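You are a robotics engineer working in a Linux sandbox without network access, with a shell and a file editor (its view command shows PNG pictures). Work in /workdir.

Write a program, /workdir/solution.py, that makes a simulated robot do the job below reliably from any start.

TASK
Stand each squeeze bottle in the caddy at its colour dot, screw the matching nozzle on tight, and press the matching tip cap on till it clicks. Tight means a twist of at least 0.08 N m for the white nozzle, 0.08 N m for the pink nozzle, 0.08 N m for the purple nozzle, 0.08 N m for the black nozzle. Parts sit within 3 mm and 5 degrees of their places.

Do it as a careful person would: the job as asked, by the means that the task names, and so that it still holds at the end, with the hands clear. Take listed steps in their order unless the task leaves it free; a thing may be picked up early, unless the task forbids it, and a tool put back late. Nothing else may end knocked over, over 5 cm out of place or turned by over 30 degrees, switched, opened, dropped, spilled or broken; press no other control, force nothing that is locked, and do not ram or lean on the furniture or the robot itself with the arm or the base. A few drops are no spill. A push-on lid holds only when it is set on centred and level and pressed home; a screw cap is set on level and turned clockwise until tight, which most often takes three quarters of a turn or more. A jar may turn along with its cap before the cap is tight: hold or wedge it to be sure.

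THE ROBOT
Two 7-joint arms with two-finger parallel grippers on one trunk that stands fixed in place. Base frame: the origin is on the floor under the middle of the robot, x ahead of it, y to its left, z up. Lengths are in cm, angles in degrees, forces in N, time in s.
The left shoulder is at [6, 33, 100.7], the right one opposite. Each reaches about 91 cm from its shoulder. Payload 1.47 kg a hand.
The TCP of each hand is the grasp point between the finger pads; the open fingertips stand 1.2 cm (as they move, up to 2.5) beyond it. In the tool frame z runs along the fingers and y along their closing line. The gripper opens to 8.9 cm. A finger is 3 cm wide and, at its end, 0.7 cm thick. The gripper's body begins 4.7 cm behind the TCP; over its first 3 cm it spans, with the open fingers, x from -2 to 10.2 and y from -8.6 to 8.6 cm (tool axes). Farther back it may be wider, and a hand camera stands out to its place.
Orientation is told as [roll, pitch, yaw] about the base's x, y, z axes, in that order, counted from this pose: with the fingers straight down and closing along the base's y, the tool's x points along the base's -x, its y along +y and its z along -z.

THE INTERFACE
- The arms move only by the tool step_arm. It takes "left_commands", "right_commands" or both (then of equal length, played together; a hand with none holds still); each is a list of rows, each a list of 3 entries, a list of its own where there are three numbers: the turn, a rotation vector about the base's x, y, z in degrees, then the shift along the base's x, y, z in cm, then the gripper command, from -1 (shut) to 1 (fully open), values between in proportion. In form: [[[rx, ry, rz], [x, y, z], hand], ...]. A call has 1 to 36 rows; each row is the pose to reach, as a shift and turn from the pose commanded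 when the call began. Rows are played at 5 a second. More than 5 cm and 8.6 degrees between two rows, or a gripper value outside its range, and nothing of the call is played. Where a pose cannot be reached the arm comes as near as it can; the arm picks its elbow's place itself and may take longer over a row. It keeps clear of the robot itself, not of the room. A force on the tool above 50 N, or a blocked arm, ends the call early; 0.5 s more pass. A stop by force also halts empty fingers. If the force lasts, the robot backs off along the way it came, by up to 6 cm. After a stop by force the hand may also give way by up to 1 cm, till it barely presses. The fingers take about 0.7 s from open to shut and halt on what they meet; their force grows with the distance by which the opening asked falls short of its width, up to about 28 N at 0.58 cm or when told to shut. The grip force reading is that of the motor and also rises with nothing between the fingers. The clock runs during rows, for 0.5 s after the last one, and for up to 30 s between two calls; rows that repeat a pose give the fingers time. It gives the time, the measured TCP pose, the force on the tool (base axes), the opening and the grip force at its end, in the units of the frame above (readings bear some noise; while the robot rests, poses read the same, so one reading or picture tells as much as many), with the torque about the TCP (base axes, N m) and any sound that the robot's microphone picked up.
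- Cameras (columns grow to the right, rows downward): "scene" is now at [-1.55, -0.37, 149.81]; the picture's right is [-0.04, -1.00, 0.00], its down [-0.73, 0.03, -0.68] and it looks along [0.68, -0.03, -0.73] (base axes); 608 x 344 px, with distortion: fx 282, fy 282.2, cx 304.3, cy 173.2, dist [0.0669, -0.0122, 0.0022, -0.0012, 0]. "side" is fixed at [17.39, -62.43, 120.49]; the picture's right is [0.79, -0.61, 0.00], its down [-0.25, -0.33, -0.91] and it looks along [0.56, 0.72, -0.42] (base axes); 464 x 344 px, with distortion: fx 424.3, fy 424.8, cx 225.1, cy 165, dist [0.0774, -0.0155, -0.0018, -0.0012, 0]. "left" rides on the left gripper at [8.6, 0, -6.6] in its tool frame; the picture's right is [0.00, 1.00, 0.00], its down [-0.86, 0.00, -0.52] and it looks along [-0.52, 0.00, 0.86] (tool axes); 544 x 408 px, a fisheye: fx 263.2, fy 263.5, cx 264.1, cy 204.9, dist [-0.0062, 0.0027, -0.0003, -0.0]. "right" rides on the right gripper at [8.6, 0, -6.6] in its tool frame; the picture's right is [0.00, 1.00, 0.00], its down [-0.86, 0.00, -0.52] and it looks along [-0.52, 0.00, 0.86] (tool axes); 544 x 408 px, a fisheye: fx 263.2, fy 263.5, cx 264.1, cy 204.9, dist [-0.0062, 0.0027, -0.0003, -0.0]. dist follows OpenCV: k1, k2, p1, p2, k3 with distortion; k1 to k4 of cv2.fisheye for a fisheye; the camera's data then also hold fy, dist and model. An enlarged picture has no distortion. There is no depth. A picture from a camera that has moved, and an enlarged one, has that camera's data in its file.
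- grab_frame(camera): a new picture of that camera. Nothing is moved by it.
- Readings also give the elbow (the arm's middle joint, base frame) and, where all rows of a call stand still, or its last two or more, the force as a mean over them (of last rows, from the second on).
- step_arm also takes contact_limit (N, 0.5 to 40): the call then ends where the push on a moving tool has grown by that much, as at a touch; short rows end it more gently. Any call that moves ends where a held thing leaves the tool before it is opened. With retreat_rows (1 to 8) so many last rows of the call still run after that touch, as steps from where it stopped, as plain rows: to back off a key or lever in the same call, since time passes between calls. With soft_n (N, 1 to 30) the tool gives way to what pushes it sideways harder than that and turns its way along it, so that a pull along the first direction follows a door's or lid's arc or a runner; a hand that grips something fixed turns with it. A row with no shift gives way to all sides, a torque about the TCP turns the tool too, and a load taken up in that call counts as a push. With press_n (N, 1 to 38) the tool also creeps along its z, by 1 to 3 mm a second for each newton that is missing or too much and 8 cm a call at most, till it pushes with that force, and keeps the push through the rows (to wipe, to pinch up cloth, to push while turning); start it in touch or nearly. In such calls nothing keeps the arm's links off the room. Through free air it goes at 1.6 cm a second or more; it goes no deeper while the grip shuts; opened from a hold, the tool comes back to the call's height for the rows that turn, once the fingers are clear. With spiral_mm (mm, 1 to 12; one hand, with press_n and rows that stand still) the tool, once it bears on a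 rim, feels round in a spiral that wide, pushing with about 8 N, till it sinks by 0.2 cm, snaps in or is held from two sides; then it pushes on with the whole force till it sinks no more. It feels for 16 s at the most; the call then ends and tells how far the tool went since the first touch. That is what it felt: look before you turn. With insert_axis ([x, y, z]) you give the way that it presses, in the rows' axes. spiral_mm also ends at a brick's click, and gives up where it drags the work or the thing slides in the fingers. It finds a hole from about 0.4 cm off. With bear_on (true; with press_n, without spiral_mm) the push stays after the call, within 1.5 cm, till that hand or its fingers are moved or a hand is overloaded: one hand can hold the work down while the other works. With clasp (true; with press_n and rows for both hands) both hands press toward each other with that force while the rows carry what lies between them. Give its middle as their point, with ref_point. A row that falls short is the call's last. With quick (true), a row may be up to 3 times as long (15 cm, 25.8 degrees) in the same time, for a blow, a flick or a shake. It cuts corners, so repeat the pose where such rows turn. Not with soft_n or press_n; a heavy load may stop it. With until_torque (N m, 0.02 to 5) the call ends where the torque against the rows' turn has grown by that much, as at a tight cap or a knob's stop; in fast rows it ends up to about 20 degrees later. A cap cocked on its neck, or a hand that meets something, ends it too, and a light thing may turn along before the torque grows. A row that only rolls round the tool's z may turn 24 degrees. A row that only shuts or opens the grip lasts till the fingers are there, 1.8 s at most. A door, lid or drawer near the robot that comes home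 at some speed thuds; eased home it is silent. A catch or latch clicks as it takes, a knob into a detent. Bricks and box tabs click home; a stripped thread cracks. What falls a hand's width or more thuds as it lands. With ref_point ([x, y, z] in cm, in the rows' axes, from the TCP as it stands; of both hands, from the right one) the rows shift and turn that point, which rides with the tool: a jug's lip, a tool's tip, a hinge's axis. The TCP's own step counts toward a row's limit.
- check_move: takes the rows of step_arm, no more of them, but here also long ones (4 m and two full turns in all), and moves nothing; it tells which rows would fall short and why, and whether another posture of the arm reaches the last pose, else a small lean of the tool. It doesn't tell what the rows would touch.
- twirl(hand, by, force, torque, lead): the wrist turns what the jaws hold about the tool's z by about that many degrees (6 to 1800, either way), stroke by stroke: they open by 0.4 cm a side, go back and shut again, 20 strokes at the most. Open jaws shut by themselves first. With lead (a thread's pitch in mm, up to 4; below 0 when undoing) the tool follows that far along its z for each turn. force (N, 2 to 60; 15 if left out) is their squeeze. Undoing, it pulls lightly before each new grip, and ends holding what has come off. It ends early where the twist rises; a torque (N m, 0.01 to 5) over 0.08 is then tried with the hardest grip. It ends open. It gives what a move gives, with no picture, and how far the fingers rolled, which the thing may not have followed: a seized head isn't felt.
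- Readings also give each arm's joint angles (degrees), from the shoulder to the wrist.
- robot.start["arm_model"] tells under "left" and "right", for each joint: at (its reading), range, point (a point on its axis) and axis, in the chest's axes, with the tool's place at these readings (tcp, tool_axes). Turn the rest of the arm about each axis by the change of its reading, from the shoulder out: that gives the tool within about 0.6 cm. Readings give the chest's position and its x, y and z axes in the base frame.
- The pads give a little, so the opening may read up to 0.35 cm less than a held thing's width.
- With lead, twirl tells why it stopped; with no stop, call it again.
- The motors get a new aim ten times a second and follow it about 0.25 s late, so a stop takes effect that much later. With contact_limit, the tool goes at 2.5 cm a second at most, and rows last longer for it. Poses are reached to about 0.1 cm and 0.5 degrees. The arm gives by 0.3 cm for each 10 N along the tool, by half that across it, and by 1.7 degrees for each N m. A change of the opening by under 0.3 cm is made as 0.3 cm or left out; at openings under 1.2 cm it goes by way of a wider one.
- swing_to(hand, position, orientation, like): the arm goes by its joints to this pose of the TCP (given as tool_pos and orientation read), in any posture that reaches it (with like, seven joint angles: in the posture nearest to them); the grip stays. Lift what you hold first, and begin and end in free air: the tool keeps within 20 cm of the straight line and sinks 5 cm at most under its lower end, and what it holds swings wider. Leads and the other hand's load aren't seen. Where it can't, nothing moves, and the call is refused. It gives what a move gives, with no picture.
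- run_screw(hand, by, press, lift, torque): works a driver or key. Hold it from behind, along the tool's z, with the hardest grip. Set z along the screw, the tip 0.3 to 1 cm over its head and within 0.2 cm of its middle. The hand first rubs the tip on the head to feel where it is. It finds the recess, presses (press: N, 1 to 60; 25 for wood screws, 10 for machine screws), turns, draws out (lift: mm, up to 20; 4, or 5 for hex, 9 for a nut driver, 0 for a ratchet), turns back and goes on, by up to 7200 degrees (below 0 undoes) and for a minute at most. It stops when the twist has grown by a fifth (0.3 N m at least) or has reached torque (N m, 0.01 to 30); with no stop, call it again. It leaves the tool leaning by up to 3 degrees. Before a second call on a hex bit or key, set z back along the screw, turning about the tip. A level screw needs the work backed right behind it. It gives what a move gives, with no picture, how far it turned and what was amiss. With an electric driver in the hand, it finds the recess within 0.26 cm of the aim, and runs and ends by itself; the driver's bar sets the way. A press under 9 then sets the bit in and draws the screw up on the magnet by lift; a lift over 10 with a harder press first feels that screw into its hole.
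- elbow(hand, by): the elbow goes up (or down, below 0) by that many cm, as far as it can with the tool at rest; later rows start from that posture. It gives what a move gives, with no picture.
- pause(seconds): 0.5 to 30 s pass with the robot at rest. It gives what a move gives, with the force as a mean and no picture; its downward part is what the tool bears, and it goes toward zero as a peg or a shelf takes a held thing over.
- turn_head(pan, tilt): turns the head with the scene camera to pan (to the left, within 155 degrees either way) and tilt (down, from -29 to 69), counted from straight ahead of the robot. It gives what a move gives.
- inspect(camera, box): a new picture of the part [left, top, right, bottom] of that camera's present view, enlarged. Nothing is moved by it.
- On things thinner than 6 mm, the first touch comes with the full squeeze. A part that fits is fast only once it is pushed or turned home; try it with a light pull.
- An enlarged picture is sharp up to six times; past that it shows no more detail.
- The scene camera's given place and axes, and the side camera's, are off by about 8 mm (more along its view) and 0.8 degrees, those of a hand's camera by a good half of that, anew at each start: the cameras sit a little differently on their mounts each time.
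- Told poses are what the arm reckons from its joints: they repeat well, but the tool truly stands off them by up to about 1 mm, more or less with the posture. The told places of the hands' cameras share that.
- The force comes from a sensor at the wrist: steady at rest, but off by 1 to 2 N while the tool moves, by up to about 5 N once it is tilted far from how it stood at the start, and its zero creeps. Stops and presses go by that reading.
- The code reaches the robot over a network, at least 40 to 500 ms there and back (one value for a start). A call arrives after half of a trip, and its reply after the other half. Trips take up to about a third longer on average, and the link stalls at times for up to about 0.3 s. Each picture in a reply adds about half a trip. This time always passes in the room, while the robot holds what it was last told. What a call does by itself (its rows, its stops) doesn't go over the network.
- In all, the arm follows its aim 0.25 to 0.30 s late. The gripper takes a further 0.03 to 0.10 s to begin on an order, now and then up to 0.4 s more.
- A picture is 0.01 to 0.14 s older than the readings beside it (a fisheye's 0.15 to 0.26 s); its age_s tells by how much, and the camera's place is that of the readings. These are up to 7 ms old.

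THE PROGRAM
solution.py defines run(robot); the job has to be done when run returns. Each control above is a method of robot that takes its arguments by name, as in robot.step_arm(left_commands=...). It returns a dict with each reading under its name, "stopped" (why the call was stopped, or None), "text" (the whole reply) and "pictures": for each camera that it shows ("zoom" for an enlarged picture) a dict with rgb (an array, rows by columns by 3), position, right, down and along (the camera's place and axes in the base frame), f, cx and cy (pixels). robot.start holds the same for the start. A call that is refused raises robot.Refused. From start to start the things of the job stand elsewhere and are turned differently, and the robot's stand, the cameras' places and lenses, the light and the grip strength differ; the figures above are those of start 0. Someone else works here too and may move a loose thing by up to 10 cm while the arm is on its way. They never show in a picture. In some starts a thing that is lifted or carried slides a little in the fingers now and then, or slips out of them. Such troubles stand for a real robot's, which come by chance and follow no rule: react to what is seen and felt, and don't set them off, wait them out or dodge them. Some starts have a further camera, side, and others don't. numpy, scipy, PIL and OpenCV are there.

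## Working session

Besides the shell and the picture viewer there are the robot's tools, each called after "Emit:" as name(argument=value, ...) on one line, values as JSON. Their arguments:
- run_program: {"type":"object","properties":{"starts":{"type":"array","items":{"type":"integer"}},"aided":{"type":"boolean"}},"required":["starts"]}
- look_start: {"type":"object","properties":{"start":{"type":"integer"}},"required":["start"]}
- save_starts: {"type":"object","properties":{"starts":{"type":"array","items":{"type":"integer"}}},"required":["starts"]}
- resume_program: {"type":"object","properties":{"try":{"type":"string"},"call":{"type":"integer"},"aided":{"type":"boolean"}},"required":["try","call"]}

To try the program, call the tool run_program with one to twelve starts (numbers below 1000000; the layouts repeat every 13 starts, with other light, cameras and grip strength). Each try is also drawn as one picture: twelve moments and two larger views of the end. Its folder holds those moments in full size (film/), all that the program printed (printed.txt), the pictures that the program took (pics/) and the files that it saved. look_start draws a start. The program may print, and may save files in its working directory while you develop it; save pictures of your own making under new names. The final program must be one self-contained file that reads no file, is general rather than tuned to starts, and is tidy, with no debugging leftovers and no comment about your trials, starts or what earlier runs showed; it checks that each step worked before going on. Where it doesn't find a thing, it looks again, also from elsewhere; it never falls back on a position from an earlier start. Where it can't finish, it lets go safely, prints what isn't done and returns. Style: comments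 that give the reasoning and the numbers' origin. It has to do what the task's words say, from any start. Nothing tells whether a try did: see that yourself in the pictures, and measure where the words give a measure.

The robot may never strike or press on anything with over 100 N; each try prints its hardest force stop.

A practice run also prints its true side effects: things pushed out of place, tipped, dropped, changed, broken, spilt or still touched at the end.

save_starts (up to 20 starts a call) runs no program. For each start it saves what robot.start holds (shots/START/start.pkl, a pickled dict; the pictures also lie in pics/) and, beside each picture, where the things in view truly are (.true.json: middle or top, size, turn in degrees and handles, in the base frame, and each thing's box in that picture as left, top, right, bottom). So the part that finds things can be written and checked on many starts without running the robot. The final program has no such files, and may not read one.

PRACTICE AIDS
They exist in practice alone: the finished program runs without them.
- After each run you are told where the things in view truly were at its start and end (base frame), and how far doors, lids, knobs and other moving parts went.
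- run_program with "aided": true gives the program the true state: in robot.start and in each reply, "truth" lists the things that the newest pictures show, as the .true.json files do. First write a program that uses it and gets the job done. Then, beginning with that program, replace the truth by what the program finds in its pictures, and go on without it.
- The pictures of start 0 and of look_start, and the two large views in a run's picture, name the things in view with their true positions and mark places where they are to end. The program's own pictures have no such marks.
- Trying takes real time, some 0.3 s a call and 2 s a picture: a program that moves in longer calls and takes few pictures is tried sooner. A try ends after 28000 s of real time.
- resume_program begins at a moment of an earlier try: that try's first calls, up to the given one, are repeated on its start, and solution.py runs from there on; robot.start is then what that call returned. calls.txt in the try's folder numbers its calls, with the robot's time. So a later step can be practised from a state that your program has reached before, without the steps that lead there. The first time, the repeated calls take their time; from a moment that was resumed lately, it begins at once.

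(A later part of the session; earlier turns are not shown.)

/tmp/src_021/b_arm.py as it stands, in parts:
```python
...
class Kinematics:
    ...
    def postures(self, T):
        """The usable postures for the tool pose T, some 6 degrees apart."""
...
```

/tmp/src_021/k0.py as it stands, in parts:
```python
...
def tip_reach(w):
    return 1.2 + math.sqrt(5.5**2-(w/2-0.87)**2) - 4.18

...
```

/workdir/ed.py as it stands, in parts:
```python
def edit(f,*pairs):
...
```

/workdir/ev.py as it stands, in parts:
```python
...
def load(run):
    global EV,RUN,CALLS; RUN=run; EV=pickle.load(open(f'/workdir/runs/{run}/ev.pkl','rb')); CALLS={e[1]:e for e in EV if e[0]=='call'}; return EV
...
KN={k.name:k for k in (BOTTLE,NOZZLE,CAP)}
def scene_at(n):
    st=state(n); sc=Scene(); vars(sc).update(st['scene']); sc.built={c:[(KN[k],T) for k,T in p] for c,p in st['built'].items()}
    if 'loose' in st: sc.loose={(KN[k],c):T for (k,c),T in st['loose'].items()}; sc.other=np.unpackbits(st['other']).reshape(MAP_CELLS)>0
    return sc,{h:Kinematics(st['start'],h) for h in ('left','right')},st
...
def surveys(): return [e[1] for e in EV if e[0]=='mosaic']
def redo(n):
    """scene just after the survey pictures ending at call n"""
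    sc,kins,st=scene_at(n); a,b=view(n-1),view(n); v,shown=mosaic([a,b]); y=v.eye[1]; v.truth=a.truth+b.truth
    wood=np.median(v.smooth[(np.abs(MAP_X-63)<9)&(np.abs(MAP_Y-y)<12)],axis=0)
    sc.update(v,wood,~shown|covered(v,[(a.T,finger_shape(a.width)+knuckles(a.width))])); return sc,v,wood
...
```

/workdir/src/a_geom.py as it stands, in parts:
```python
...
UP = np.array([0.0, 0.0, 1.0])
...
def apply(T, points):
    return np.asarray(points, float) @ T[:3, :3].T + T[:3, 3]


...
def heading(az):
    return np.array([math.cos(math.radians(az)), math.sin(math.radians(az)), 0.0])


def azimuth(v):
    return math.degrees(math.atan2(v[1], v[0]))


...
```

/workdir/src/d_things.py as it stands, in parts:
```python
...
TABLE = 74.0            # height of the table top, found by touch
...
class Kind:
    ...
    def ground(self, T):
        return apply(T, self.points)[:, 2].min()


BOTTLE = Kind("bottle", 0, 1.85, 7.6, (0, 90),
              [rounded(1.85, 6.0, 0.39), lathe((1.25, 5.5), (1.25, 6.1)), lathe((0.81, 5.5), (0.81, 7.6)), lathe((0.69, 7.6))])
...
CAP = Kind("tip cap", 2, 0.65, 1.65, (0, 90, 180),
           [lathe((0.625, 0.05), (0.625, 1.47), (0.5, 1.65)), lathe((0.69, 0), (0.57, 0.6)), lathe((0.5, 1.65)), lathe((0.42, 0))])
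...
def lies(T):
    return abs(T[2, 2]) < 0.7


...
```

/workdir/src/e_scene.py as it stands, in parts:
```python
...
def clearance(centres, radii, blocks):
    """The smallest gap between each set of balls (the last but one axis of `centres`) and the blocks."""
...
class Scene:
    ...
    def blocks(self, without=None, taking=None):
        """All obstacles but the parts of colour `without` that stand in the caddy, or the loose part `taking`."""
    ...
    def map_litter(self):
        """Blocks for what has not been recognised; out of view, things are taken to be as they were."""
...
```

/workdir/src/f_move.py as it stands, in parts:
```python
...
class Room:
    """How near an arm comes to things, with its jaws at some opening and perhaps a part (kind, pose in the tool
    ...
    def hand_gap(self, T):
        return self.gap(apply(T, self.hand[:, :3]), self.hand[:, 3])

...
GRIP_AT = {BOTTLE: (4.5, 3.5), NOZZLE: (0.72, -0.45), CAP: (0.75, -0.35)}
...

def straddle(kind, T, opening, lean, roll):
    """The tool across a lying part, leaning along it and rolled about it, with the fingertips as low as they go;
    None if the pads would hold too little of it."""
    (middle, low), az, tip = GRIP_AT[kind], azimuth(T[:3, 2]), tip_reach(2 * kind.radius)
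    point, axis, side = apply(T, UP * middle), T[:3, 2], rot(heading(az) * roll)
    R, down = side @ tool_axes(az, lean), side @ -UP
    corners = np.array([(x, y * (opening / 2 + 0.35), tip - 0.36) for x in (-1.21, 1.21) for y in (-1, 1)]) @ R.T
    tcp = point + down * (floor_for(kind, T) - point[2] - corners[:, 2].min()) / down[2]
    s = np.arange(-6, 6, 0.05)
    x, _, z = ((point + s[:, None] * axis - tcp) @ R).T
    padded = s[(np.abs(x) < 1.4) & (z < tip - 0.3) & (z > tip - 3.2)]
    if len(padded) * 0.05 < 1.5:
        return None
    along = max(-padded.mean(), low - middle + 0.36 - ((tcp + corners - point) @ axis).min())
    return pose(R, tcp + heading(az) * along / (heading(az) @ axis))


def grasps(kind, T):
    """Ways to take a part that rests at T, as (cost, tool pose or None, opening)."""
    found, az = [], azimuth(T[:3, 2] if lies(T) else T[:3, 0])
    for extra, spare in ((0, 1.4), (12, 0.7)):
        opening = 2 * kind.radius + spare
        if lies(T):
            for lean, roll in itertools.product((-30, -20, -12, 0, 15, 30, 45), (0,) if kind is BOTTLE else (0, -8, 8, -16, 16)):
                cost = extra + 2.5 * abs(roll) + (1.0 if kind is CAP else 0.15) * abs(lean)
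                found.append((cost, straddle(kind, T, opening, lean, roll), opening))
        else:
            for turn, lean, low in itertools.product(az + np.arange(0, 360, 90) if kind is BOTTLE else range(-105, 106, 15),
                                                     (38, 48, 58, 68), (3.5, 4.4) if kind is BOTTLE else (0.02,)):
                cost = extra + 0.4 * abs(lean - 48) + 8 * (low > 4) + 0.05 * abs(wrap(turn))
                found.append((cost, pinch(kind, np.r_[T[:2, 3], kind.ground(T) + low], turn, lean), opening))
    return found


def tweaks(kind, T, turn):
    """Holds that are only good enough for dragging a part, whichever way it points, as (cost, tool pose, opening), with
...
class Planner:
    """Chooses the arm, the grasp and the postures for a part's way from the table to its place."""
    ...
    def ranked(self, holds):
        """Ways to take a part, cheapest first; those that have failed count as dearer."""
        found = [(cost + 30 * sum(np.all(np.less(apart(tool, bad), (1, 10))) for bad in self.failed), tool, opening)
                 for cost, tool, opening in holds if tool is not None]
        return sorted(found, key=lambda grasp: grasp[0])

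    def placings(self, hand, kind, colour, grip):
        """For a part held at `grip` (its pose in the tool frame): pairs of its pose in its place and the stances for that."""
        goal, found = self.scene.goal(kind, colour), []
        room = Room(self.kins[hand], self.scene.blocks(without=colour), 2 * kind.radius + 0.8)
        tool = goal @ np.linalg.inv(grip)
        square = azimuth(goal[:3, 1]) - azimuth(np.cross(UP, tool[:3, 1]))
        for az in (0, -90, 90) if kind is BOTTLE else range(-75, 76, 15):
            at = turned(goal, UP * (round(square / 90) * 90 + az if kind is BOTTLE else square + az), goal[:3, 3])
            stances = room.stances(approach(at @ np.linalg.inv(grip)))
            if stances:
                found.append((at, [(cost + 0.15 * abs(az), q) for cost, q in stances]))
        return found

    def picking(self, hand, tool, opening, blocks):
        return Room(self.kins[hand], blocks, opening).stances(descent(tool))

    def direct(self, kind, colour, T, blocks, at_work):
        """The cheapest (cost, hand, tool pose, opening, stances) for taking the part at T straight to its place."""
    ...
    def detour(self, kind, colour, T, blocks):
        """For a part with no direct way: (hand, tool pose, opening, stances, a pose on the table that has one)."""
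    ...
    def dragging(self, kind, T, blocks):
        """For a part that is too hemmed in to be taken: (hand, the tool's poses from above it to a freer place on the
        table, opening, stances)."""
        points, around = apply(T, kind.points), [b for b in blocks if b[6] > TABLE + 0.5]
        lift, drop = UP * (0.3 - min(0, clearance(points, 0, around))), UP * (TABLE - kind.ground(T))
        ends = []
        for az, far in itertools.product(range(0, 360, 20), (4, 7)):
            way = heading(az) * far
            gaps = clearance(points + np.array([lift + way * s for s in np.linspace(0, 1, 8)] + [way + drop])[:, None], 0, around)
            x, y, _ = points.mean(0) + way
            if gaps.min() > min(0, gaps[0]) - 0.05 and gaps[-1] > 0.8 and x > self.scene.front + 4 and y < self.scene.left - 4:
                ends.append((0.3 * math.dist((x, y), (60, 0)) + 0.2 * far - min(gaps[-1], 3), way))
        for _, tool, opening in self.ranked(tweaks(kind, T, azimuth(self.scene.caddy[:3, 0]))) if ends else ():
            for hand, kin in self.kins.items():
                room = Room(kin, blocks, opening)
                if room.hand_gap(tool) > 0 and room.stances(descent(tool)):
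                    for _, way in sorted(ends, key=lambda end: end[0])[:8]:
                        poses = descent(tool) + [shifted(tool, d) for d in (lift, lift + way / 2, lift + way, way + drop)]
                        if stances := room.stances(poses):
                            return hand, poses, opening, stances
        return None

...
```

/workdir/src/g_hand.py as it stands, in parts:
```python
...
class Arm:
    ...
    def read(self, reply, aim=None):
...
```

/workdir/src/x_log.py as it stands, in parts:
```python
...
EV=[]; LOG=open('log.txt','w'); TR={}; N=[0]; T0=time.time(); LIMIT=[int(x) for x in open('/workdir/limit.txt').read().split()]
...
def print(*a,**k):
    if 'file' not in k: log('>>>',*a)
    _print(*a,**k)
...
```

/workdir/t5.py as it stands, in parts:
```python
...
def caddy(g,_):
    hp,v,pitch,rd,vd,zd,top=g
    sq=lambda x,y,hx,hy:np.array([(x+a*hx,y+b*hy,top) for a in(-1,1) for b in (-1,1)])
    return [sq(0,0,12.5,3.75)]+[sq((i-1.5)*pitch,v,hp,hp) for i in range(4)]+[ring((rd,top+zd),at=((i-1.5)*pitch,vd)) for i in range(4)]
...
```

View /workdir/v/m.png

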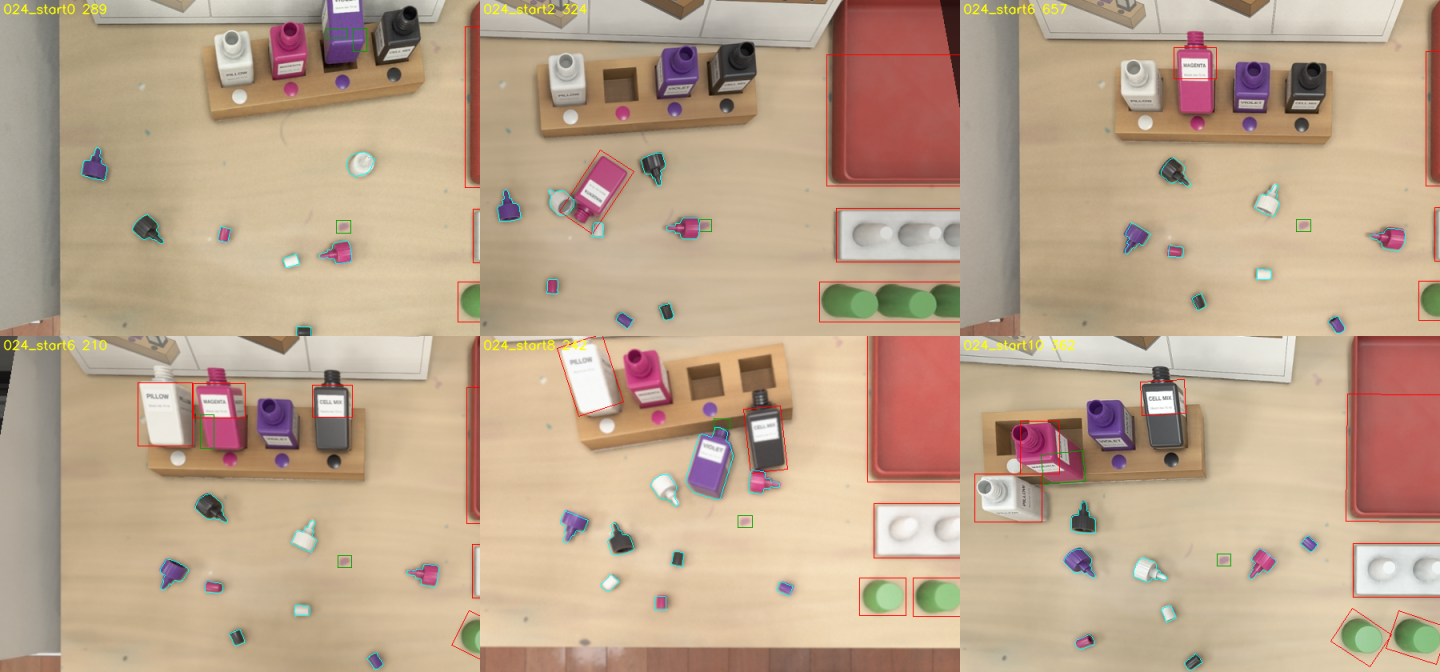

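```bash
cd /workdir && cat > t23.py <<'EOF'
exec(open('ev.py').read())
for run,k,c in (('024_start2',-1,'pink'),('024_start6',-1,'pink'),('024_start6',5,'black'),('024_start8',5,'white'),('024_start0',6,'purple')):
    load(run); n=surveys()[k]; sc,v,w=redo(n); _,kins,_=scene_at(n)
    recs=[e for e in EV if e[0]=='rec' and n<e[1]<n+25 and e[5] is not None]
    for e in recs:
        if e[4]>.5: sc.loose[KN[e[2]],e[6]]=e[5]
    if (BOTTLE,c) not in sc.loose: print(run,'not found',[(e[6],round(e[4],2)) for e in recs]); continue
    T=sc.loose[BOTTLE,c]; sc.map_litter(); P=Planner(sc,kins); B=sc.blocks(taking=(BOTTLE,c))
    print(run,c,apply(T,BOTTLE.middle),T[:3,2])
    near=[b for b in B if math.dist(b[:2],apply(T,BOTTLE.middle)[:2])<8]; print(np.array(near))
    for cost,tool,op in P.ranked(grasps(BOTTLE,T)):
        print('  ',round(cost),op,tool[:3,2],'gap %.2f'%Room(kins['left'],B,op).hand_gap(tool),[(len(kins[h].postures(tool)),len(P.picking(h,tool,op,B))) for h in kins])
    tw=P.ranked(tweaks(BOTTLE,T,azimuth(sc.caddy[:3,0]))); g=[Room(kins['left'],B,op).hand_gap(tool) for _,tool,op in tw]; print('tweaks',len(tw),'clear',sum(x>0 for x in g),max(g))
EOF
python t23.py; sed -n '/^def hand_balls/,/^class/p' src/b_arm.py
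```

```text
024_start2 pink [67.37 15.46 75.85] [-0.83  0.56  0.  ]
[[  70.16    8.26 -164.24    1.95    1.48    0.2    76.58]
 [  63.16   15.21   -5.      1.02    0.85    0.2    75.38]
 [  66.89   20.17   42.16    1.95    1.48    0.2    77.02]]
   0 5.1 [ 0.  0. -1.] gap -1.12 [(34, 0), (0, 0)]
   2 5.1 [ 0.17 -0.12 -0.98] gap -1.11 [(36, 0), (0, 0)]
   2 5.1 [-0.22  0.14 -0.97] gap -1.00 [(20, 0), (0, 0)]
   3 5.1 [ 0.28 -0.19 -0.94] gap -1.04 [(56, 0), (0, 0)]
   4 5.1 [ 0.42 -0.28 -0.87] gap -1.09 [(79, 0), (0, 0)]
   4 5.1 [-0.42  0.28 -0.87] gap -0.88 [(0, 0), (0, 0)]
   7 5.1 [-0.59  0.39 -0.71] gap -0.41 [(0, 0), (0, 0)]
   12 4.4 [ 0.  0. -1.] gap -1.04 [(34, 0), (0, 0)]
   14 4.4 [ 0.17 -0.12 -0.98] gap -1.04 [(36, 0), (0, 0)]
   14 4.4 [-0.22  0.14 -0.97] gap -0.94 [(20, 0), (0, 0)]
   15 4.4 [ 0.28 -0.19 -0.94] gap -1.09 [(56, 0), (0, 0)]
   16 4.4 [ 0.42 -0.28 -0.87] gap -1.18 [(79, 0), (0, 0)]
   16 4.4 [-0.42  0.28 -0.87] gap -0.96 [(0, 0), (0, 0)]
   19 4.4 [-0.59  0.39 -0.71] gap -0.48 [(0, 0), (0, 0)]
tweaks 10998 clear 3420 1.4803807735443115
024_start6 pink [79.66 -0.11 79.02] [ 0.93 -0.    0.37]
[[ 77.6   -3.   -90.53  12.5    3.75   0.    77.2 ]
 [ 78.32   5.86 179.91   1.85   1.85   0.39  80.96]
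 [ 78.32   5.86 179.91   0.9    0.9    0.9   82.46]
 [ 78.27  -6.53 178.07   1.85   1.85   0.39  80.71]
 [ 78.27  -6.53 178.07   0.9    0.9    0.9   82.21]]
   0 5.1 [ 0.  0. -1.] gap -5.43 [(0, 0), (0, 0)]
   2 5.1 [-0.21  0.   -0.98] gap -6.99 [(0, 0), (0, 0)]
   2 5.1 [ 0.26 -0.   -0.97] gap -2.60 [(0, 0), (0, 0)]
   3 5.1 [-0.34  0.   -0.94] gap -7.74 [(0, 0), (0, 0)]
   4 5.1 [-0.5   0.   -0.87] gap -8.34 [(0, 0), (0, 0)]
   4 5.1 [ 0.5  -0.   -0.87] gap -0.02 [(42, 0), (43, 0)]
   7 5.1 [ 0.71 -0.   -0.71] gap -0.09 [(48, 0), (50, 0)]
   12 4.4 [ 0.  0. -1.] gap -5.43 [(0, 0), (0, 0)]
   14 4.4 [-0.21  0.   -0.98] gap -6.99 [(0, 0), (0, 0)]
   14 4.4 [ 0.26 -0.   -0.97] gap -2.60 [(0, 0), (0, 0)]
   15 4.4 [-0.34  0.   -0.94] gap -7.74 [(0, 0), (0, 0)]
   16 4.4 [-0.5   0.   -0.87] gap -8.34 [(0, 0), (0, 0)]
   16 4.4 [ 0.5  -0.   -0.87] gap 0.15 [(42, 9), (43, 12)]
   19 4.4 [ 0.71 -0.   -0.71] gap 0.13 [(48, 12), (50, 12)]
tweaks 10778 clear 829 1.3677710056304933
024_start6 black [ 79.5  -12.36  79.02] [ 0.93 -0.01  0.37]
[[ 79.15 -13.54 168.23   4.     2.05   0.2   77.7 ]
 [ 78.27  -6.53 178.07   1.85   1.85   0.39  80.71]
 [ 78.27  -6.53 178.07   0.9    0.9    0.9   82.21]]
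   0 5.1 [ 0.  0. -1.] gap -5.46 [(0, 0), (0, 0)]
   2 5.1 [-0.21  0.   -0.98] gap -7.02 [(0, 0), (0, 0)]
   2 5.1 [ 0.26 -0.   -0.97] gap -2.63 [(0, 0), (41, 0)]
   3 5.1 [-0.34  0.   -0.94] gap -7.77 [(0, 0), (0, 0)]
   4 5.1 [-0.5   0.01 -0.87] gap -8.36 [(0, 0), (0, 0)]
   4 5.1 [ 0.5  -0.01 -0.87] gap 0.06 [(0, 0), (45, 12)]
   7 5.1 [ 0.71 -0.01 -0.71] gap -0.06 [(0, 0), (52, 0)]
   12 4.4 [ 0.  0. -1.] gap -5.46 [(0, 0), (0, 0)]
   14 4.4 [-0.21  0.   -0.98] gap -7.02 [(0, 0), (0, 0)]
   14 4.4 [ 0.26 -0.   -0.97] gap -2.63 [(0, 0), (41, 0)]
   15 4.4 [-0.34  0.   -0.94] gap -7.77 [(0, 0), (0, 0)]
   16 4.4 [-0.5   0.01 -0.87] gap -8.36 [(0, 0), (0, 0)]
   16 4.4 [ 0.5  -0.01 -0.87] gap 0.23 [(0, 0), (45, 12)]
   19 4.4 [ 0.71 -0.01 -0.71] gap 0.12 [(0, 0), (52, 12)]
tweaks 10726 clear 1389 1.5730134010314942
024_start8 white [83.79 13.23 79.02] [0.92 0.14 0.37]
[[ 83.05   7.04 -81.1    1.85   1.85   0.39  80.96]
 [ 83.05   7.04 -81.1    0.9    0.9    0.9   82.46]]
   0 5.1 [ 0.  0. -1.] gap -4.42 [(0, 0), (0, 0)]
   2 5.1 [-0.21 -0.03 -0.98] gap -5.97 [(0, 0), (0, 0)]
   2 5.1 [ 0.26  0.04 -0.97] gap -1.60 [(0, 0), (0, 0)]
   3 5.1 [-0.34 -0.05 -0.94] gap -6.72 [(0, 0), (0, 0)]
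   4 5.1 [-0.49 -0.07 -0.87] gap -7.31 [(0, 0), (0, 0)]
   4 5.1 [ 0.49  0.07 -0.87] gap 0.03 [(42, 9), (0, 0)]
   7 5.1 [ 0.7   0.1  -0.71] gap -0.20 [(52, 0), (0, 0)]
   12 4.4 [ 0.  0. -1.] gap -4.42 [(0, 0), (0, 0)]
   14 4.4 [-0.21 -0.03 -0.98] gap -5.97 [(0, 0), (0, 0)]
   14 4.4 [ 0.26  0.04 -0.97] gap -1.60 [(0, 0), (0, 0)]
   15 4.4 [-0.34 -0.05 -0.94] gap -6.72 [(0, 0), (0, 0)]
   16 4.4 [-0.49 -0.07 -0.87] gap -7.31 [(0, 0), (0, 0)]
   16 4.4 [ 0.49  0.07 -0.87] gap 0.21 [(42, 9), (0, 0)]
   19 4.4 [ 0.7   0.1  -0.71] gap 0.04 [(52, 12), (0, 0)]
tweaks 10778 clear 3161 1.8834692382812501
024_start0 purple [ 85.86 -11.65  78.93] [1.   0.07 0.  ]
[[  82.08   -8.79  -81.94   12.5     3.75    0.     77.2 ]
 [  82.22   -5.71 -172.11    1.85    1.85    0.39   80.91]
 [  82.22   -5.71 -172.11    0.9     0.9     0.9    82.41]
 [  83.84  -17.59  -82.21    1.85    1.85    0.39   80.86]
 [  83.84  -17.59  -82.21    0.9     0.9     0.9    82.36]]
   0 5.1 [ 0.  0. -1.] gap -8.84 [(0, 0), (0, 0)]
   2 5.1 [-0.21 -0.01 -0.98] gap -10.60 [(0, 0), (0, 0)]
   2 5.1 [ 0.26  0.02 -0.97] gap -6.01 [(0, 0), (0, 0)]
   3 5.1 [-0.34 -0.02 -0.94] gap -11.48 [(0, 0), (0, 0)]
   4 5.1 [-0.5  -0.04 -0.87] gap -12.22 [(0, 0), (0, 0)]
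   4 5.1 [ 0.5   0.04 -0.87] gap -2.95 [(0, 0), (15, 0)]
   7 5.1 [ 0.71  0.05 -0.71] gap -0.56 [(0, 0), (49, 0)]
   12 4.4 [ 0.  0. -1.] gap -8.84 [(0, 0), (0, 0)]
   14 4.4 [-0.21 -0.01 -0.98] gap -10.60 [(0, 0), (0, 0)]
   14 4.4 [ 0.26  0.02 -0.97] gap -6.01 [(0, 0), (0, 0)]
   15 4.4 [-0.34 -0.02 -0.94] gap -11.48 [(0, 0), (0, 0)]
   16 4.4 [-0.5  -0.04 -0.87] gap -12.22 [(0, 0), (0, 0)]
   16 4.4 [ 0.5   0.04 -0.87] gap -2.95 [(0, 0), (15, 0)]
   19 4.4 [ 0.71  0.05 -0.71] gap -0.47 [(0, 0), (49, 0)]
tweaks 11114 clear 4 0.012147617340088068
def hand_balls(width):
    """The hand as balls (x, y, z, radius) in the tool frame, measured in pictures of it."""
    tip, half = tip_reach(width), width / 2
    balls = [(9.2, 0, -7.5, 2.5), (6.5, 0, -8.6, 1.0), (4.3, 0, -9.5, 1.0),         # camera on its stalk
             (-4.8, 0, -9.2, 2.1), (-4.8, 0, -11.2, 2.1),                           # box on the other side
             (0, 0, -15, 4.6), (0, 0, -6.5, 2.3)]
    for s in (-1, 1):
        balls += [(x, s * (half + 0.35), tip - z, 0.36) for x in (-1.2, 0, 1.2) for z in (0.36, 1.5, 2.8)]
        balls += [(0, s * (half + 0.7), tip - z, 0.75) for z in (1.7, 3.0)]
        balls += [(0, s * (half + 0.9), tip - 4.3, 1.3), (0, s * (half + 1.8), tip - 5.5, 1.3),
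                  (0, s * (half + 3.1), tip - 6.8, 1.4), (0, s * 3, -6.5, 2.3), (0, s * 1.5, -10.5, 3.9),
                  (0, s * 4, -14.5, 1.8), (1.2, s * 4, -5.5, 1.1), (-1.2, s * 4, -5.5, 1.1)]
    return np.array(balls, float)


class Kinematics:
```

```bash
cd /workdir && cat > /tmp/e6.py <<'EOF'
from ed import edit
edit('src/f_move.py',
('''def straddle(kind, T, opening, lean, roll):
    """The tool across a lying part, leaning along it and rolled about it, with the fingertips as low as they go;
    None if the pads would hold too little of it."""
    (middle, low), az, tip = GRIP_AT[kind], azimuth(T[:3, 2]), tip_reach(2 * kind.radius)''',
'''def straddle(kind, T, opening, lean, roll, shift):
    """The tool across a lying part, leaning and shifted along it and rolled about it, with the fingertips as low as
    they go; None if the pads would hold too little of it."""
    (middle, low), az, tip = np.add(GRIP_AT[kind], shift), azimuth(T[:3, 2]), tip_reach(2 * kind.radius)'''),
(('            for lean, roll in itertools.product((-30','        else:\n            for turn, lean, low'),'''            variants = [(0, shift) for shift in (0, 0.8, -1.5, -2.8)] if kind is BOTTLE else [(roll, 0) for roll in (0, -8, 8, -16, 16)]
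            for lean, (roll, shift) in itertools.product((-30, -20, -12, 0, 15, 30, 45), variants):
                cost = extra + 2.5 * abs(roll) + 15 * abs(shift) + (1.0 if kind is CAP else 0.15) * abs(lean)
                found.append((cost, straddle(kind, T, opening, lean, roll, shift), opening))
'''),
(('        lift, drop = UP * (0.3','        for _, tool, opening in self.ranked(tweaks'),'''        sunk, drop, ends = max(0, -clearance(points, 0, around)), UP * (TABLE - kind.ground(T)), []
        for az, far, rise in itertools.product(range(0, 360, 20), (4, 7), (0.3, 3.5)):
            way, lift = heading(az) * far, UP * (sunk + rise)
            gaps = clearance(points + np.array([lift + way * s for s in np.linspace(0, 1, 8)] + [way + drop])[:, None], 0, around)
            x, y, _ = points.mean(0) + way
            if gaps.min() > min(0, gaps[0]) - 0.05 and gaps[-1] > 0.8 and x > self.scene.front + 4 and y < self.scene.left - 4:
                ends.append((0.3 * math.dist((x, y), (60, 0)) + 0.2 * far + 2 * rise - min(gaps[-1], 3), way, lift))
'''),
('for _, way in sorted(ends','for _, way, lift in sorted(ends'))
EOF
PYTHONPATH=. python /tmp/e6.py; cat > t23.py <<'EOF'
exec(open('ev.py').read())
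for run,c in (('024_start2','pink'),('024_start6','pink'),('024_start6','black'),('024_start6','white'),('024_start8','white'),('024_start8','black'),('024_start10','black'),('024_start0','purple'),('022_start4','white')):
  load(run); k=0
  for n in surveys()[1:]:
    _,kins,_=scene_at(n); nx=[e[1] for e in EV if e[0]=='state' and e[1]>=n]
    recs=[e for e in EV if e[0]=='rec' and n<e[1]<=(nx[0] if nx else 1e9) and e[5] is not None and e[4]>.5]
    if not any(e[6]==c and e[2]=='bottle' and lies(e[5]) for e in recs): continue
    sc,v,w=redo(n)
    for e in sorted(recs,key=lambda e:e[4]): sc.loose[KN[e[2]],e[6]]=e[5]
    T=sc.loose[BOTTLE,c]; sc.map_litter(); P=Planner(sc,kins); B=sc.blocks(taking=(BOTTLE,c)); t=time.time()
    gs=[(Room(kins['left'],B,op).hand_gap(tool),cost) for cost,tool,op in P.ranked(grasps(BOTTLE,T))]
    d=P.direct(BOTTLE,c,T,B,'right'); dt=P.detour(BOTTLE,c,T,B) if d[0]==math.inf else None
    print(run,n,c,apply(T,BOTTLE.middle),T[:3,2],'best gap %.2f %.0f'%max(gs),'direct',d[1:2],'detour',dt and (dt[0],dt[1][:3,2],dt[2]),'drag',dt is None and d[0]==math.inf and P.dragging(BOTTLE,T,B) is not None,'%.1fs'%(time.time()-t))
    k+=1
    if k>1: break
EOF
python t23.py
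```

```text
024_start2 198 pink [67.29 15.41 75.85] [-0.83  0.56  0.  ] best gap 0.96 42 direct () detour None drag True 10.8s
024_start2 269 pink [67.35 15.47 75.85] [-0.83  0.56  0.  ] best gap 0.96 42 direct () detour ('left', array([ 0.,  0., -1.]), 5.1) drag False 0.8s
024_start6 110 pink [79.6  -0.36 79.02] [0.93 0.04 0.37] best gap 0.65 39 direct () detour None drag False 2.9s
024_start6 148 pink [79.11 -0.28 79.02] [ 0.93 -0.04  0.37] best gap 0.78 41 direct () detour None drag False 4.9s
024_start6 148 black [ 79.37 -12.34  79.02] [ 0.93 -0.04  0.37] best gap 0.27 39 direct () detour ('right', array([ 0.5 , -0.02, -0.87]), 5.1) drag False 0.4s
024_start6 210 black [ 79.5  -12.36  79.02] [ 0.93 -0.01  0.37] best gap 0.31 39 direct () detour None drag True 5.1s
024_start6 187 white [80.    5.56 79.02] [ 0.93 -0.03  0.37] best gap -0.03 39 direct () detour None drag True 0.9s
024_start6 210 white [80.08  5.71 79.02] [ 0.93 -0.03  0.37] best gap 0.08 39 direct () detour None drag True 4.9s
024_start8 124 white [ 67.92 -21.02  75.85] [ 1.   -0.01  0.  ] best gap 0.87 26 direct () detour ('right', array([ 0.,  0., -1.]), 5.1) drag False 1.1s
024_start8 165 white [ 67.91 -22.01  75.85] [ 1.   -0.01  0.  ] best gap 0.87 56 direct () detour ('right', array([ 0.,  0., -1.]), 5.1) drag False 1.1s
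024_start8 213 black [78.67 -6.3  75.85] [ 0.99 -0.12  0.  ] best gap 0.34 61 direct () detour ('right', array([ 0.5 , -0.06, -0.87]), 4.4) drag False 1.4s
024_start8 242 black [79.13 -5.67 75.85] [0.99 0.16 0.  ] best gap 0.37 58 direct () detour ('right', array([ 0.26,  0.04, -0.97]), 5.1) drag False 1.0s
024_start10 105 black [79.77  2.88 79.02] [0.93 0.02 0.37] best gap 0.33 39 direct () detour None drag True 6.7s
024_start10 362 black [79.77  2.8  79.02] [0.93 0.03 0.37] best gap 0.41 39 direct () detour None drag True 11.8s
024_start0 141 purple [ 85.86 -11.69  78.93] [1.   0.07 0.  ] best gap 0.80 49 direct () detour ('right', array([ 0.71,  0.05, -0.71]), 5.1) drag False 1.3s
024_start0 243 purple [ 85.86 -11.65  78.93] [1.   0.07 0.  ] best gap 0.11 61 direct () detour ('right', array([ 0.71,  0.05, -0.71]), 4.4) drag False 11.7s
022_start4 212 white [84.86 13.49 78.93] [0.98 0.18 0.  ] best gap -0.00 58 direct () detour None drag True 3.3s
022_start4 231 white [ 67.9  -26.    75.85] [ 1. -0.  0.] best gap 0.87 56 direct () detour ('right', array([ 0.,  0., -1.]), 5.1) drag False 0.8s
```

```bash
cd /workdir && grep -E "==|>>>|fit (locate|review|close)" runs/024_start10/log.txt | sed -n '38,90p' | cut -c1-150; grep -n -B4 "white pocket is not" runs/024_start6/log.txt | cut -c1-150 | head -20
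```

```text
 169    fit close_look bottle 0.72 moved 0.36 0.1 white squeeze bottle err [-0.06 -0.17 -0.  ] tilt 0.0/0 yaw -0.9
 169    fit close_look bottle 0.72 moved 0.36 13.8 white squeeze bottle err [-0.06 -0.17 -0.  ] tilt 0.0/0 yaw -0.9
 169    fit close_look bottle 0.72 moved 0.36 14.1 white squeeze bottle err [-0.06 -0.17 -0.  ] tilt 0.0/0 yaw -1.0
 173 == place bottle white
 177    fit review_grip bottle 0.75 moved 0.05 0.7 white squeeze bottle err [ 0.02 -0.16 -0.04] tilt 0.7/0 yaw -1.2
 178    fit locate caddy 0.76 moved 0.29 0.1 bottle caddy err [ 0.09 -0.1   0.13] tilt 0.0/0 yaw -0.2
 180    fit review_grip bottle 0.74 moved 0.01 0.0 white squeeze bottle err [ 0.09 -0.1  -0.04] tilt 0.2/1 yaw -0.9
 181    fit locate caddy 0.75 moved 0.03 0.1 bottle caddy err [ 0.07 -0.09  0.14] tilt 0.0/0 yaw -0.3
 216    fit review_grip bottle 0.77 moved 0.01 0.0 white squeeze bottle err [ 0.01 -0.1  -0.04] tilt 0.3/1 yaw -0.3
 217    fit locate caddy 0.74 moved 0.03 0.1 bottle caddy err [ 0.17 -0.12  0.16] tilt 0.0/0 yaw -0.2
 219    fit review_grip bottle 0.76 moved 0.00 0.0 white squeeze bottle err [ 0.05 -0.18 -0.05] tilt 0.2/1 yaw -0.2
 220    fit locate caddy 0.73 moved 0.03 0.1 bottle caddy err [ 0.15 -0.11  0.18] tilt 0.0/0 yaw -0.3
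 255    fit review_grip bottle 0.78 moved 0.00 0.0 white squeeze bottle err [ 0.   -0.13  0.01] tilt 0.2/1 yaw -1.1
 256    fit locate caddy 0.73 moved 0.03 0.2 bottle caddy err [ 0.12 -0.11  0.18] tilt 0.0/0 yaw -0.1
 258    fit review_grip bottle 0.78 moved 0.01 0.0 white squeeze bottle err [-0.01 -0.18  0.03] tilt 0.2/1 yaw -1.0
 259    fit locate caddy 0.74 moved 0.01 0.0 bottle caddy err [ 0.11 -0.11  0.19] tilt 0.0/0 yaw -0.1
 294    fit review_grip bottle 0.80 moved 0.01 0.0 white squeeze bottle err [ 0.03 -0.16 -0.02] tilt 0.1/1 yaw -0.1
 295    fit locate caddy 0.74 moved 0.06 0.1 bottle caddy err [ 0.05 -0.12  0.18] tilt 0.0/0 yaw -0.0
 297    fit review_grip bottle 0.79 moved 0.01 0.0 white squeeze bottle err [ 0.12 -0.16 -0.03] tilt 0.1/1 yaw -0.0
 298    fit locate caddy 0.72 moved 0.03 0.1 bottle caddy err [ 0.08 -0.12  0.16] tilt 0.0/0 yaw 0.0
 330 >>> trouble: the white bottle does not go into its place
 330 == put_down bottle
 337 >>> trouble: the left arm finds no clear way
 340 == survey
 347 == audit
 357 >>> trouble: there is no way to take the white bottle
 357 == survey
 362 == audit
 372 >>> trouble: there is no way to take the pink bottle
 372 == survey
 377 == audit
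 385 == pick bottle white left
 391    fit close_look bottle 0.66 moved 0.49 0.5 white squeeze bottle err [ 0.07 -0.1  -0.  ] tilt 0.0/0 yaw -0.5
 391    fit close_look bottle 0.66 moved 0.49 14.4 white squeeze bottle err [ 0.07 -0.1  -0.  ] tilt 0.0/0 yaw -0.5
 391    fit close_look bottle 0.66 moved 0.49 13.5 white squeeze bottle err [ 0.07 -0.1  -0.  ] tilt 0.0/0 yaw -0.6
 395 == place bottle white
 398    fit review_grip bottle 0.83 moved 0.09 0.7 white squeeze bottle err [-0.   -0.2  -0.03] tilt 0.8/0 yaw -0.6
 399    fit locate caddy 0.75 moved 0.34 0.1 bottle caddy err [ 0.12 -0.12  0.16] tilt 0.0/0 yaw 0.2
 401    fit review_grip bottle 0.81 moved 0.00 0.0 white squeeze bottle err [-0.02 -0.18 -0.03] tilt 0.1/1 yaw 0.1
 402    fit locate caddy 0.72 moved 0.03 0.1 bottle caddy err [ 0.09 -0.12  0.18] tilt 0.0/0 yaw 0.1
 437    fit review_grip bottle 0.83 moved 0.01 0.0 white squeeze bottle err [ 0.03 -0.12 -0.03] tilt 0.1/1 yaw -0.6
 438    fit locate caddy 0.73 moved 0.04 0.2 bottle caddy err [ 0.12 -0.1   0.16] tilt 0.0/0 yaw -0.7
 440    fit review_grip bottle 0.82 moved 0.00 0.0 white squeeze bottle err [ 0.01 -0.21 -0.09] tilt 0.2/1 yaw -0.6
 441    fit locate caddy 0.71 moved 0.01 0.0 bottle caddy err [ 0.11 -0.09  0.16] tilt 0.0/0 yaw -0.7
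 476    fit review_grip bottle 0.83 moved 0.00 0.0 white squeeze bottle err [ 0.03 -0.13 -0.08] tilt 0.2/0 yaw -0.7
 477    fit locate caddy 0.74 moved 0.09 0.2 bottle caddy err [ 0.03 -0.14  0.16] tilt 0.0/0 yaw -0.6
 479    fit review_grip bottle 0.82 moved 0.00 0.0 white squeeze bottle err [ 0.02 -0.19 -0.03] tilt 0.1/1 yaw -0.6
 480    fit locate caddy 0.73 moved 0.02 0.0 bottle caddy err [ 0.04 -0.14  0.15] tilt 0.0/0 yaw -0.6
 515    fit review_grip bottle 0.83 moved 0.00 0.0 white squeeze bottle err [-0.   -0.16 -0.06] tilt 0.2/1 yaw -0.8
 516    fit locate caddy 0.72 moved 0.02 0.0 bottle caddy err [ 0.06 -0.14  0.15] tilt 0.0/0 yaw -0.6
 518    fit review_grip bottle 0.82 moved 0.00 0.0 white squeeze bottle err [ 0.01 -0.13 -0.06] tilt 0.1/1 yaw -0.5
 519    fit locate caddy 0.74 moved 0.01 0.0 bottle caddy err [ 0.05 -0.13  0.15] tilt 0.0/0 yaw -0.6
 551 >>> trouble: the white bottle does not go into its place
381- 338    fit review_grip bottle 0.80 moved 0.01 0.1 white squeeze bottle err [ 0.01  0.07 -0.01] tilt 0.3/0 yaw -0.3
382- 339    fit locate caddy 0.51 moved 0.29 0.2 bottle caddy err [-0.01 -0.01 -0.07] tilt 0.0/0 yaw -0.5
383- 340 594s st l 3 [76.83  5.9  84.48] w 3.7 F [ 0.22  0.62 -0.9 ] Mz -0.1   
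384- 341 597s st l 9 [67.52  6.08 85.59] w 3.7 F [ 0.04  0.69 -0.89] Mz -0.08   
385: 341 >>> trouble: the white pocket is not seen in its place
--
506- 446    fit review_grip bottle 0.80 moved 0.01 0.0 white squeeze bottle err [-0.02  0.06  0.03] tilt 0.1/0 yaw -0.2
507- 447    fit locate caddy 0.47 moved 0.17 0.1 bottle caddy err [ 0.07  0.   -0.03] tilt 0.0/0 yaw -0.2
508- 448 800s st l 3 [76.79  5.89 84.47] w 3.7 F [ 0.36  0.46 -0.93] Mz -0.06   
509- 449 803s st l 9 [67.45  6.05 85.5 ] w 3.7 F [ 0.01  0.72 -0.78] Mz -0.08   
510: 449 >>> trouble: the white pocket is not seen in its place
```

```bash
cd /workdir && grep -h -E "fit locate caddy 0\.[0-5]" runs/01[789]_*/log.txt runs/02*/log.txt | cut -c1-120; cat > /tmp/e7.py <<'EOF'
from ed import edit
edit('src/f_move.py',('self.scene.blocks(without=colour), 2 * kind.radius + 0.8)','self.scene.blocks(without=colour, taking=(kind, colour)), 2 * kind.radius + 0.8)'))
EOF
PYTHONPATH=. python /tmp/e7.py; python t23.py | cut -c1-190
```

```text
  42    fit locate caddy 0.07 moved 0.46 0.6 bottle caddy err [-3.53 -4.48  0.  ] tilt 0.0/0 yaw 0.5
  46    fit locate caddy 0.16 moved 0.77 0.5 bottle caddy err [-0.16  9.04 -0.  ] tilt 0.0/0 yaw -0.4
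  62    fit locate caddy 0.12 moved 0.51 0.2 bottle caddy err [-1.28  9.23  0.  ] tilt 0.0/0 yaw -0.0
 336    fit locate caddy 0.56 moved 0.29 0.5 bottle caddy err [ 0.28 -0.03 -0.07] tilt 0.0/0 yaw -0.3
 339    fit locate caddy 0.51 moved 0.29 0.2 bottle caddy err [-0.01 -0.01 -0.07] tilt 0.0/0 yaw -0.5
 444    fit locate caddy 0.58 moved 0.16 0.0 bottle caddy err [ 0.24 -0.01 -0.05] tilt 0.0/0 yaw -0.3
 447    fit locate caddy 0.47 moved 0.17 0.1 bottle caddy err [ 0.07  0.   -0.03] tilt 0.0/0 yaw -0.2
 550    fit locate caddy 0.59 moved 0.06 1.0 bottle caddy err [ 0.22 -0.01  0.03] tilt 0.0/0 yaw 0.8
024_start2 198 pink [67.29 15.41 75.85] [-0.83  0.56  0.  ] best gap 0.96 42 direct () detour None drag True 16.7s
024_start2 269 pink [67.35 15.47 75.85] [-0.83  0.56  0.  ] best gap 0.96 42 direct () detour ('left', array([ 0.,  0., -1.]), 5.1) drag False 0.8s
024_start6 110 pink [79.6  -0.36 79.02] [0.93 0.04 0.37] best gap 0.65 39 direct () detour ('right', array([ 0.5 ,  0.02, -0.87]), 5.1) drag False 0.5s
024_start6 148 pink [79.11 -0.28 79.02] [ 0.93 -0.04  0.37] best gap 0.78 41 direct () detour ('right', array([ 0.5 , -0.02, -0.87]), 5.1) drag False 0.5s
024_start6 148 black [ 79.37 -12.34  79.02] [ 0.93 -0.04  0.37] best gap 0.27 39 direct () detour ('right', array([ 0.5 , -0.02, -0.87]), 5.1) drag False 0.5s
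024_start6 210 black [ 79.5  -12.36  79.02] [ 0.93 -0.01  0.37] best gap 0.31 39 direct () detour ('right', array([ 0.5 , -0.01, -0.87]), 5.1) drag False 0.6s
024_start6 187 white [80.    5.56 79.02] [ 0.93 -0.03  0.37] best gap -0.03 39 direct () detour None drag True 1.4s
024_start6 210 white [80.08  5.71 79.02] [ 0.93 -0.03  0.37] best gap 0.08 39 direct () detour None drag True 6.6s
024_start8 124 white [ 67.92 -21.02  75.85] [ 1.   -0.01  0.  ] best gap 0.87 26 direct () detour ('right', array([ 0.,  0., -1.]), 5.1) drag False 1.6s
024_start8 165 white [ 67.91 -22.01  75.85] [ 1.   -0.01  0.  ] best gap 0.87 56 direct () detour ('right', array([ 0.,  0., -1.]), 5.1) drag False 1.7s
024_start8 213 black [78.67 -6.3  75.85] [ 0.99 -0.12  0.  ] best gap 0.34 61 direct () detour ('right', array([ 0.5 , -0.06, -0.87]), 4.4) drag False 1.0s
024_start8 242 black [79.13 -5.67 75.85] [0.99 0.16 0.  ] best gap 0.37 58 direct () detour ('right', array([ 0.26,  0.04, -0.97]), 5.1) drag False 1.1s
024_start10 105 black [79.77  2.88 79.02] [0.93 0.02 0.37] best gap 0.33 39 direct () detour ('left', array([ 0.5 ,  0.01, -0.87]), 5.1) drag False 0.4s
024_start10 362 black [79.77  2.8  79.02] [0.93 0.03 0.37] best gap 0.41 39 direct () detour ('left', array([ 0.5 ,  0.02, -0.87]), 5.1) drag False 0.6s
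024_start0 141 purple [ 85.86 -11.69  78.93] [1.   0.07 0.  ] best gap 0.80 49 direct () detour ('right', array([ 0.71,  0.05, -0.71]), 5.1) drag False 1.1s
024_start0 243 purple [ 85.86 -11.65  78.93] [1.   0.07 0.  ] best gap 0.11 61 direct () detour ('right', array([ 0.71,  0.05, -0.71]), 4.4) drag False 0.6s
022_start4 212 white [84.86 13.49 78.93] [0.98 0.18 0.  ] best gap -0.00 58 direct () detour None drag True 3.0s
022_start4 231 white [ 67.9  -26.    75.85] [ 1. -0.  0.] best gap 0.87 56 direct () detour ('right', array([ 0.,  0., -1.]), 5.1) drag False 0.9s
```

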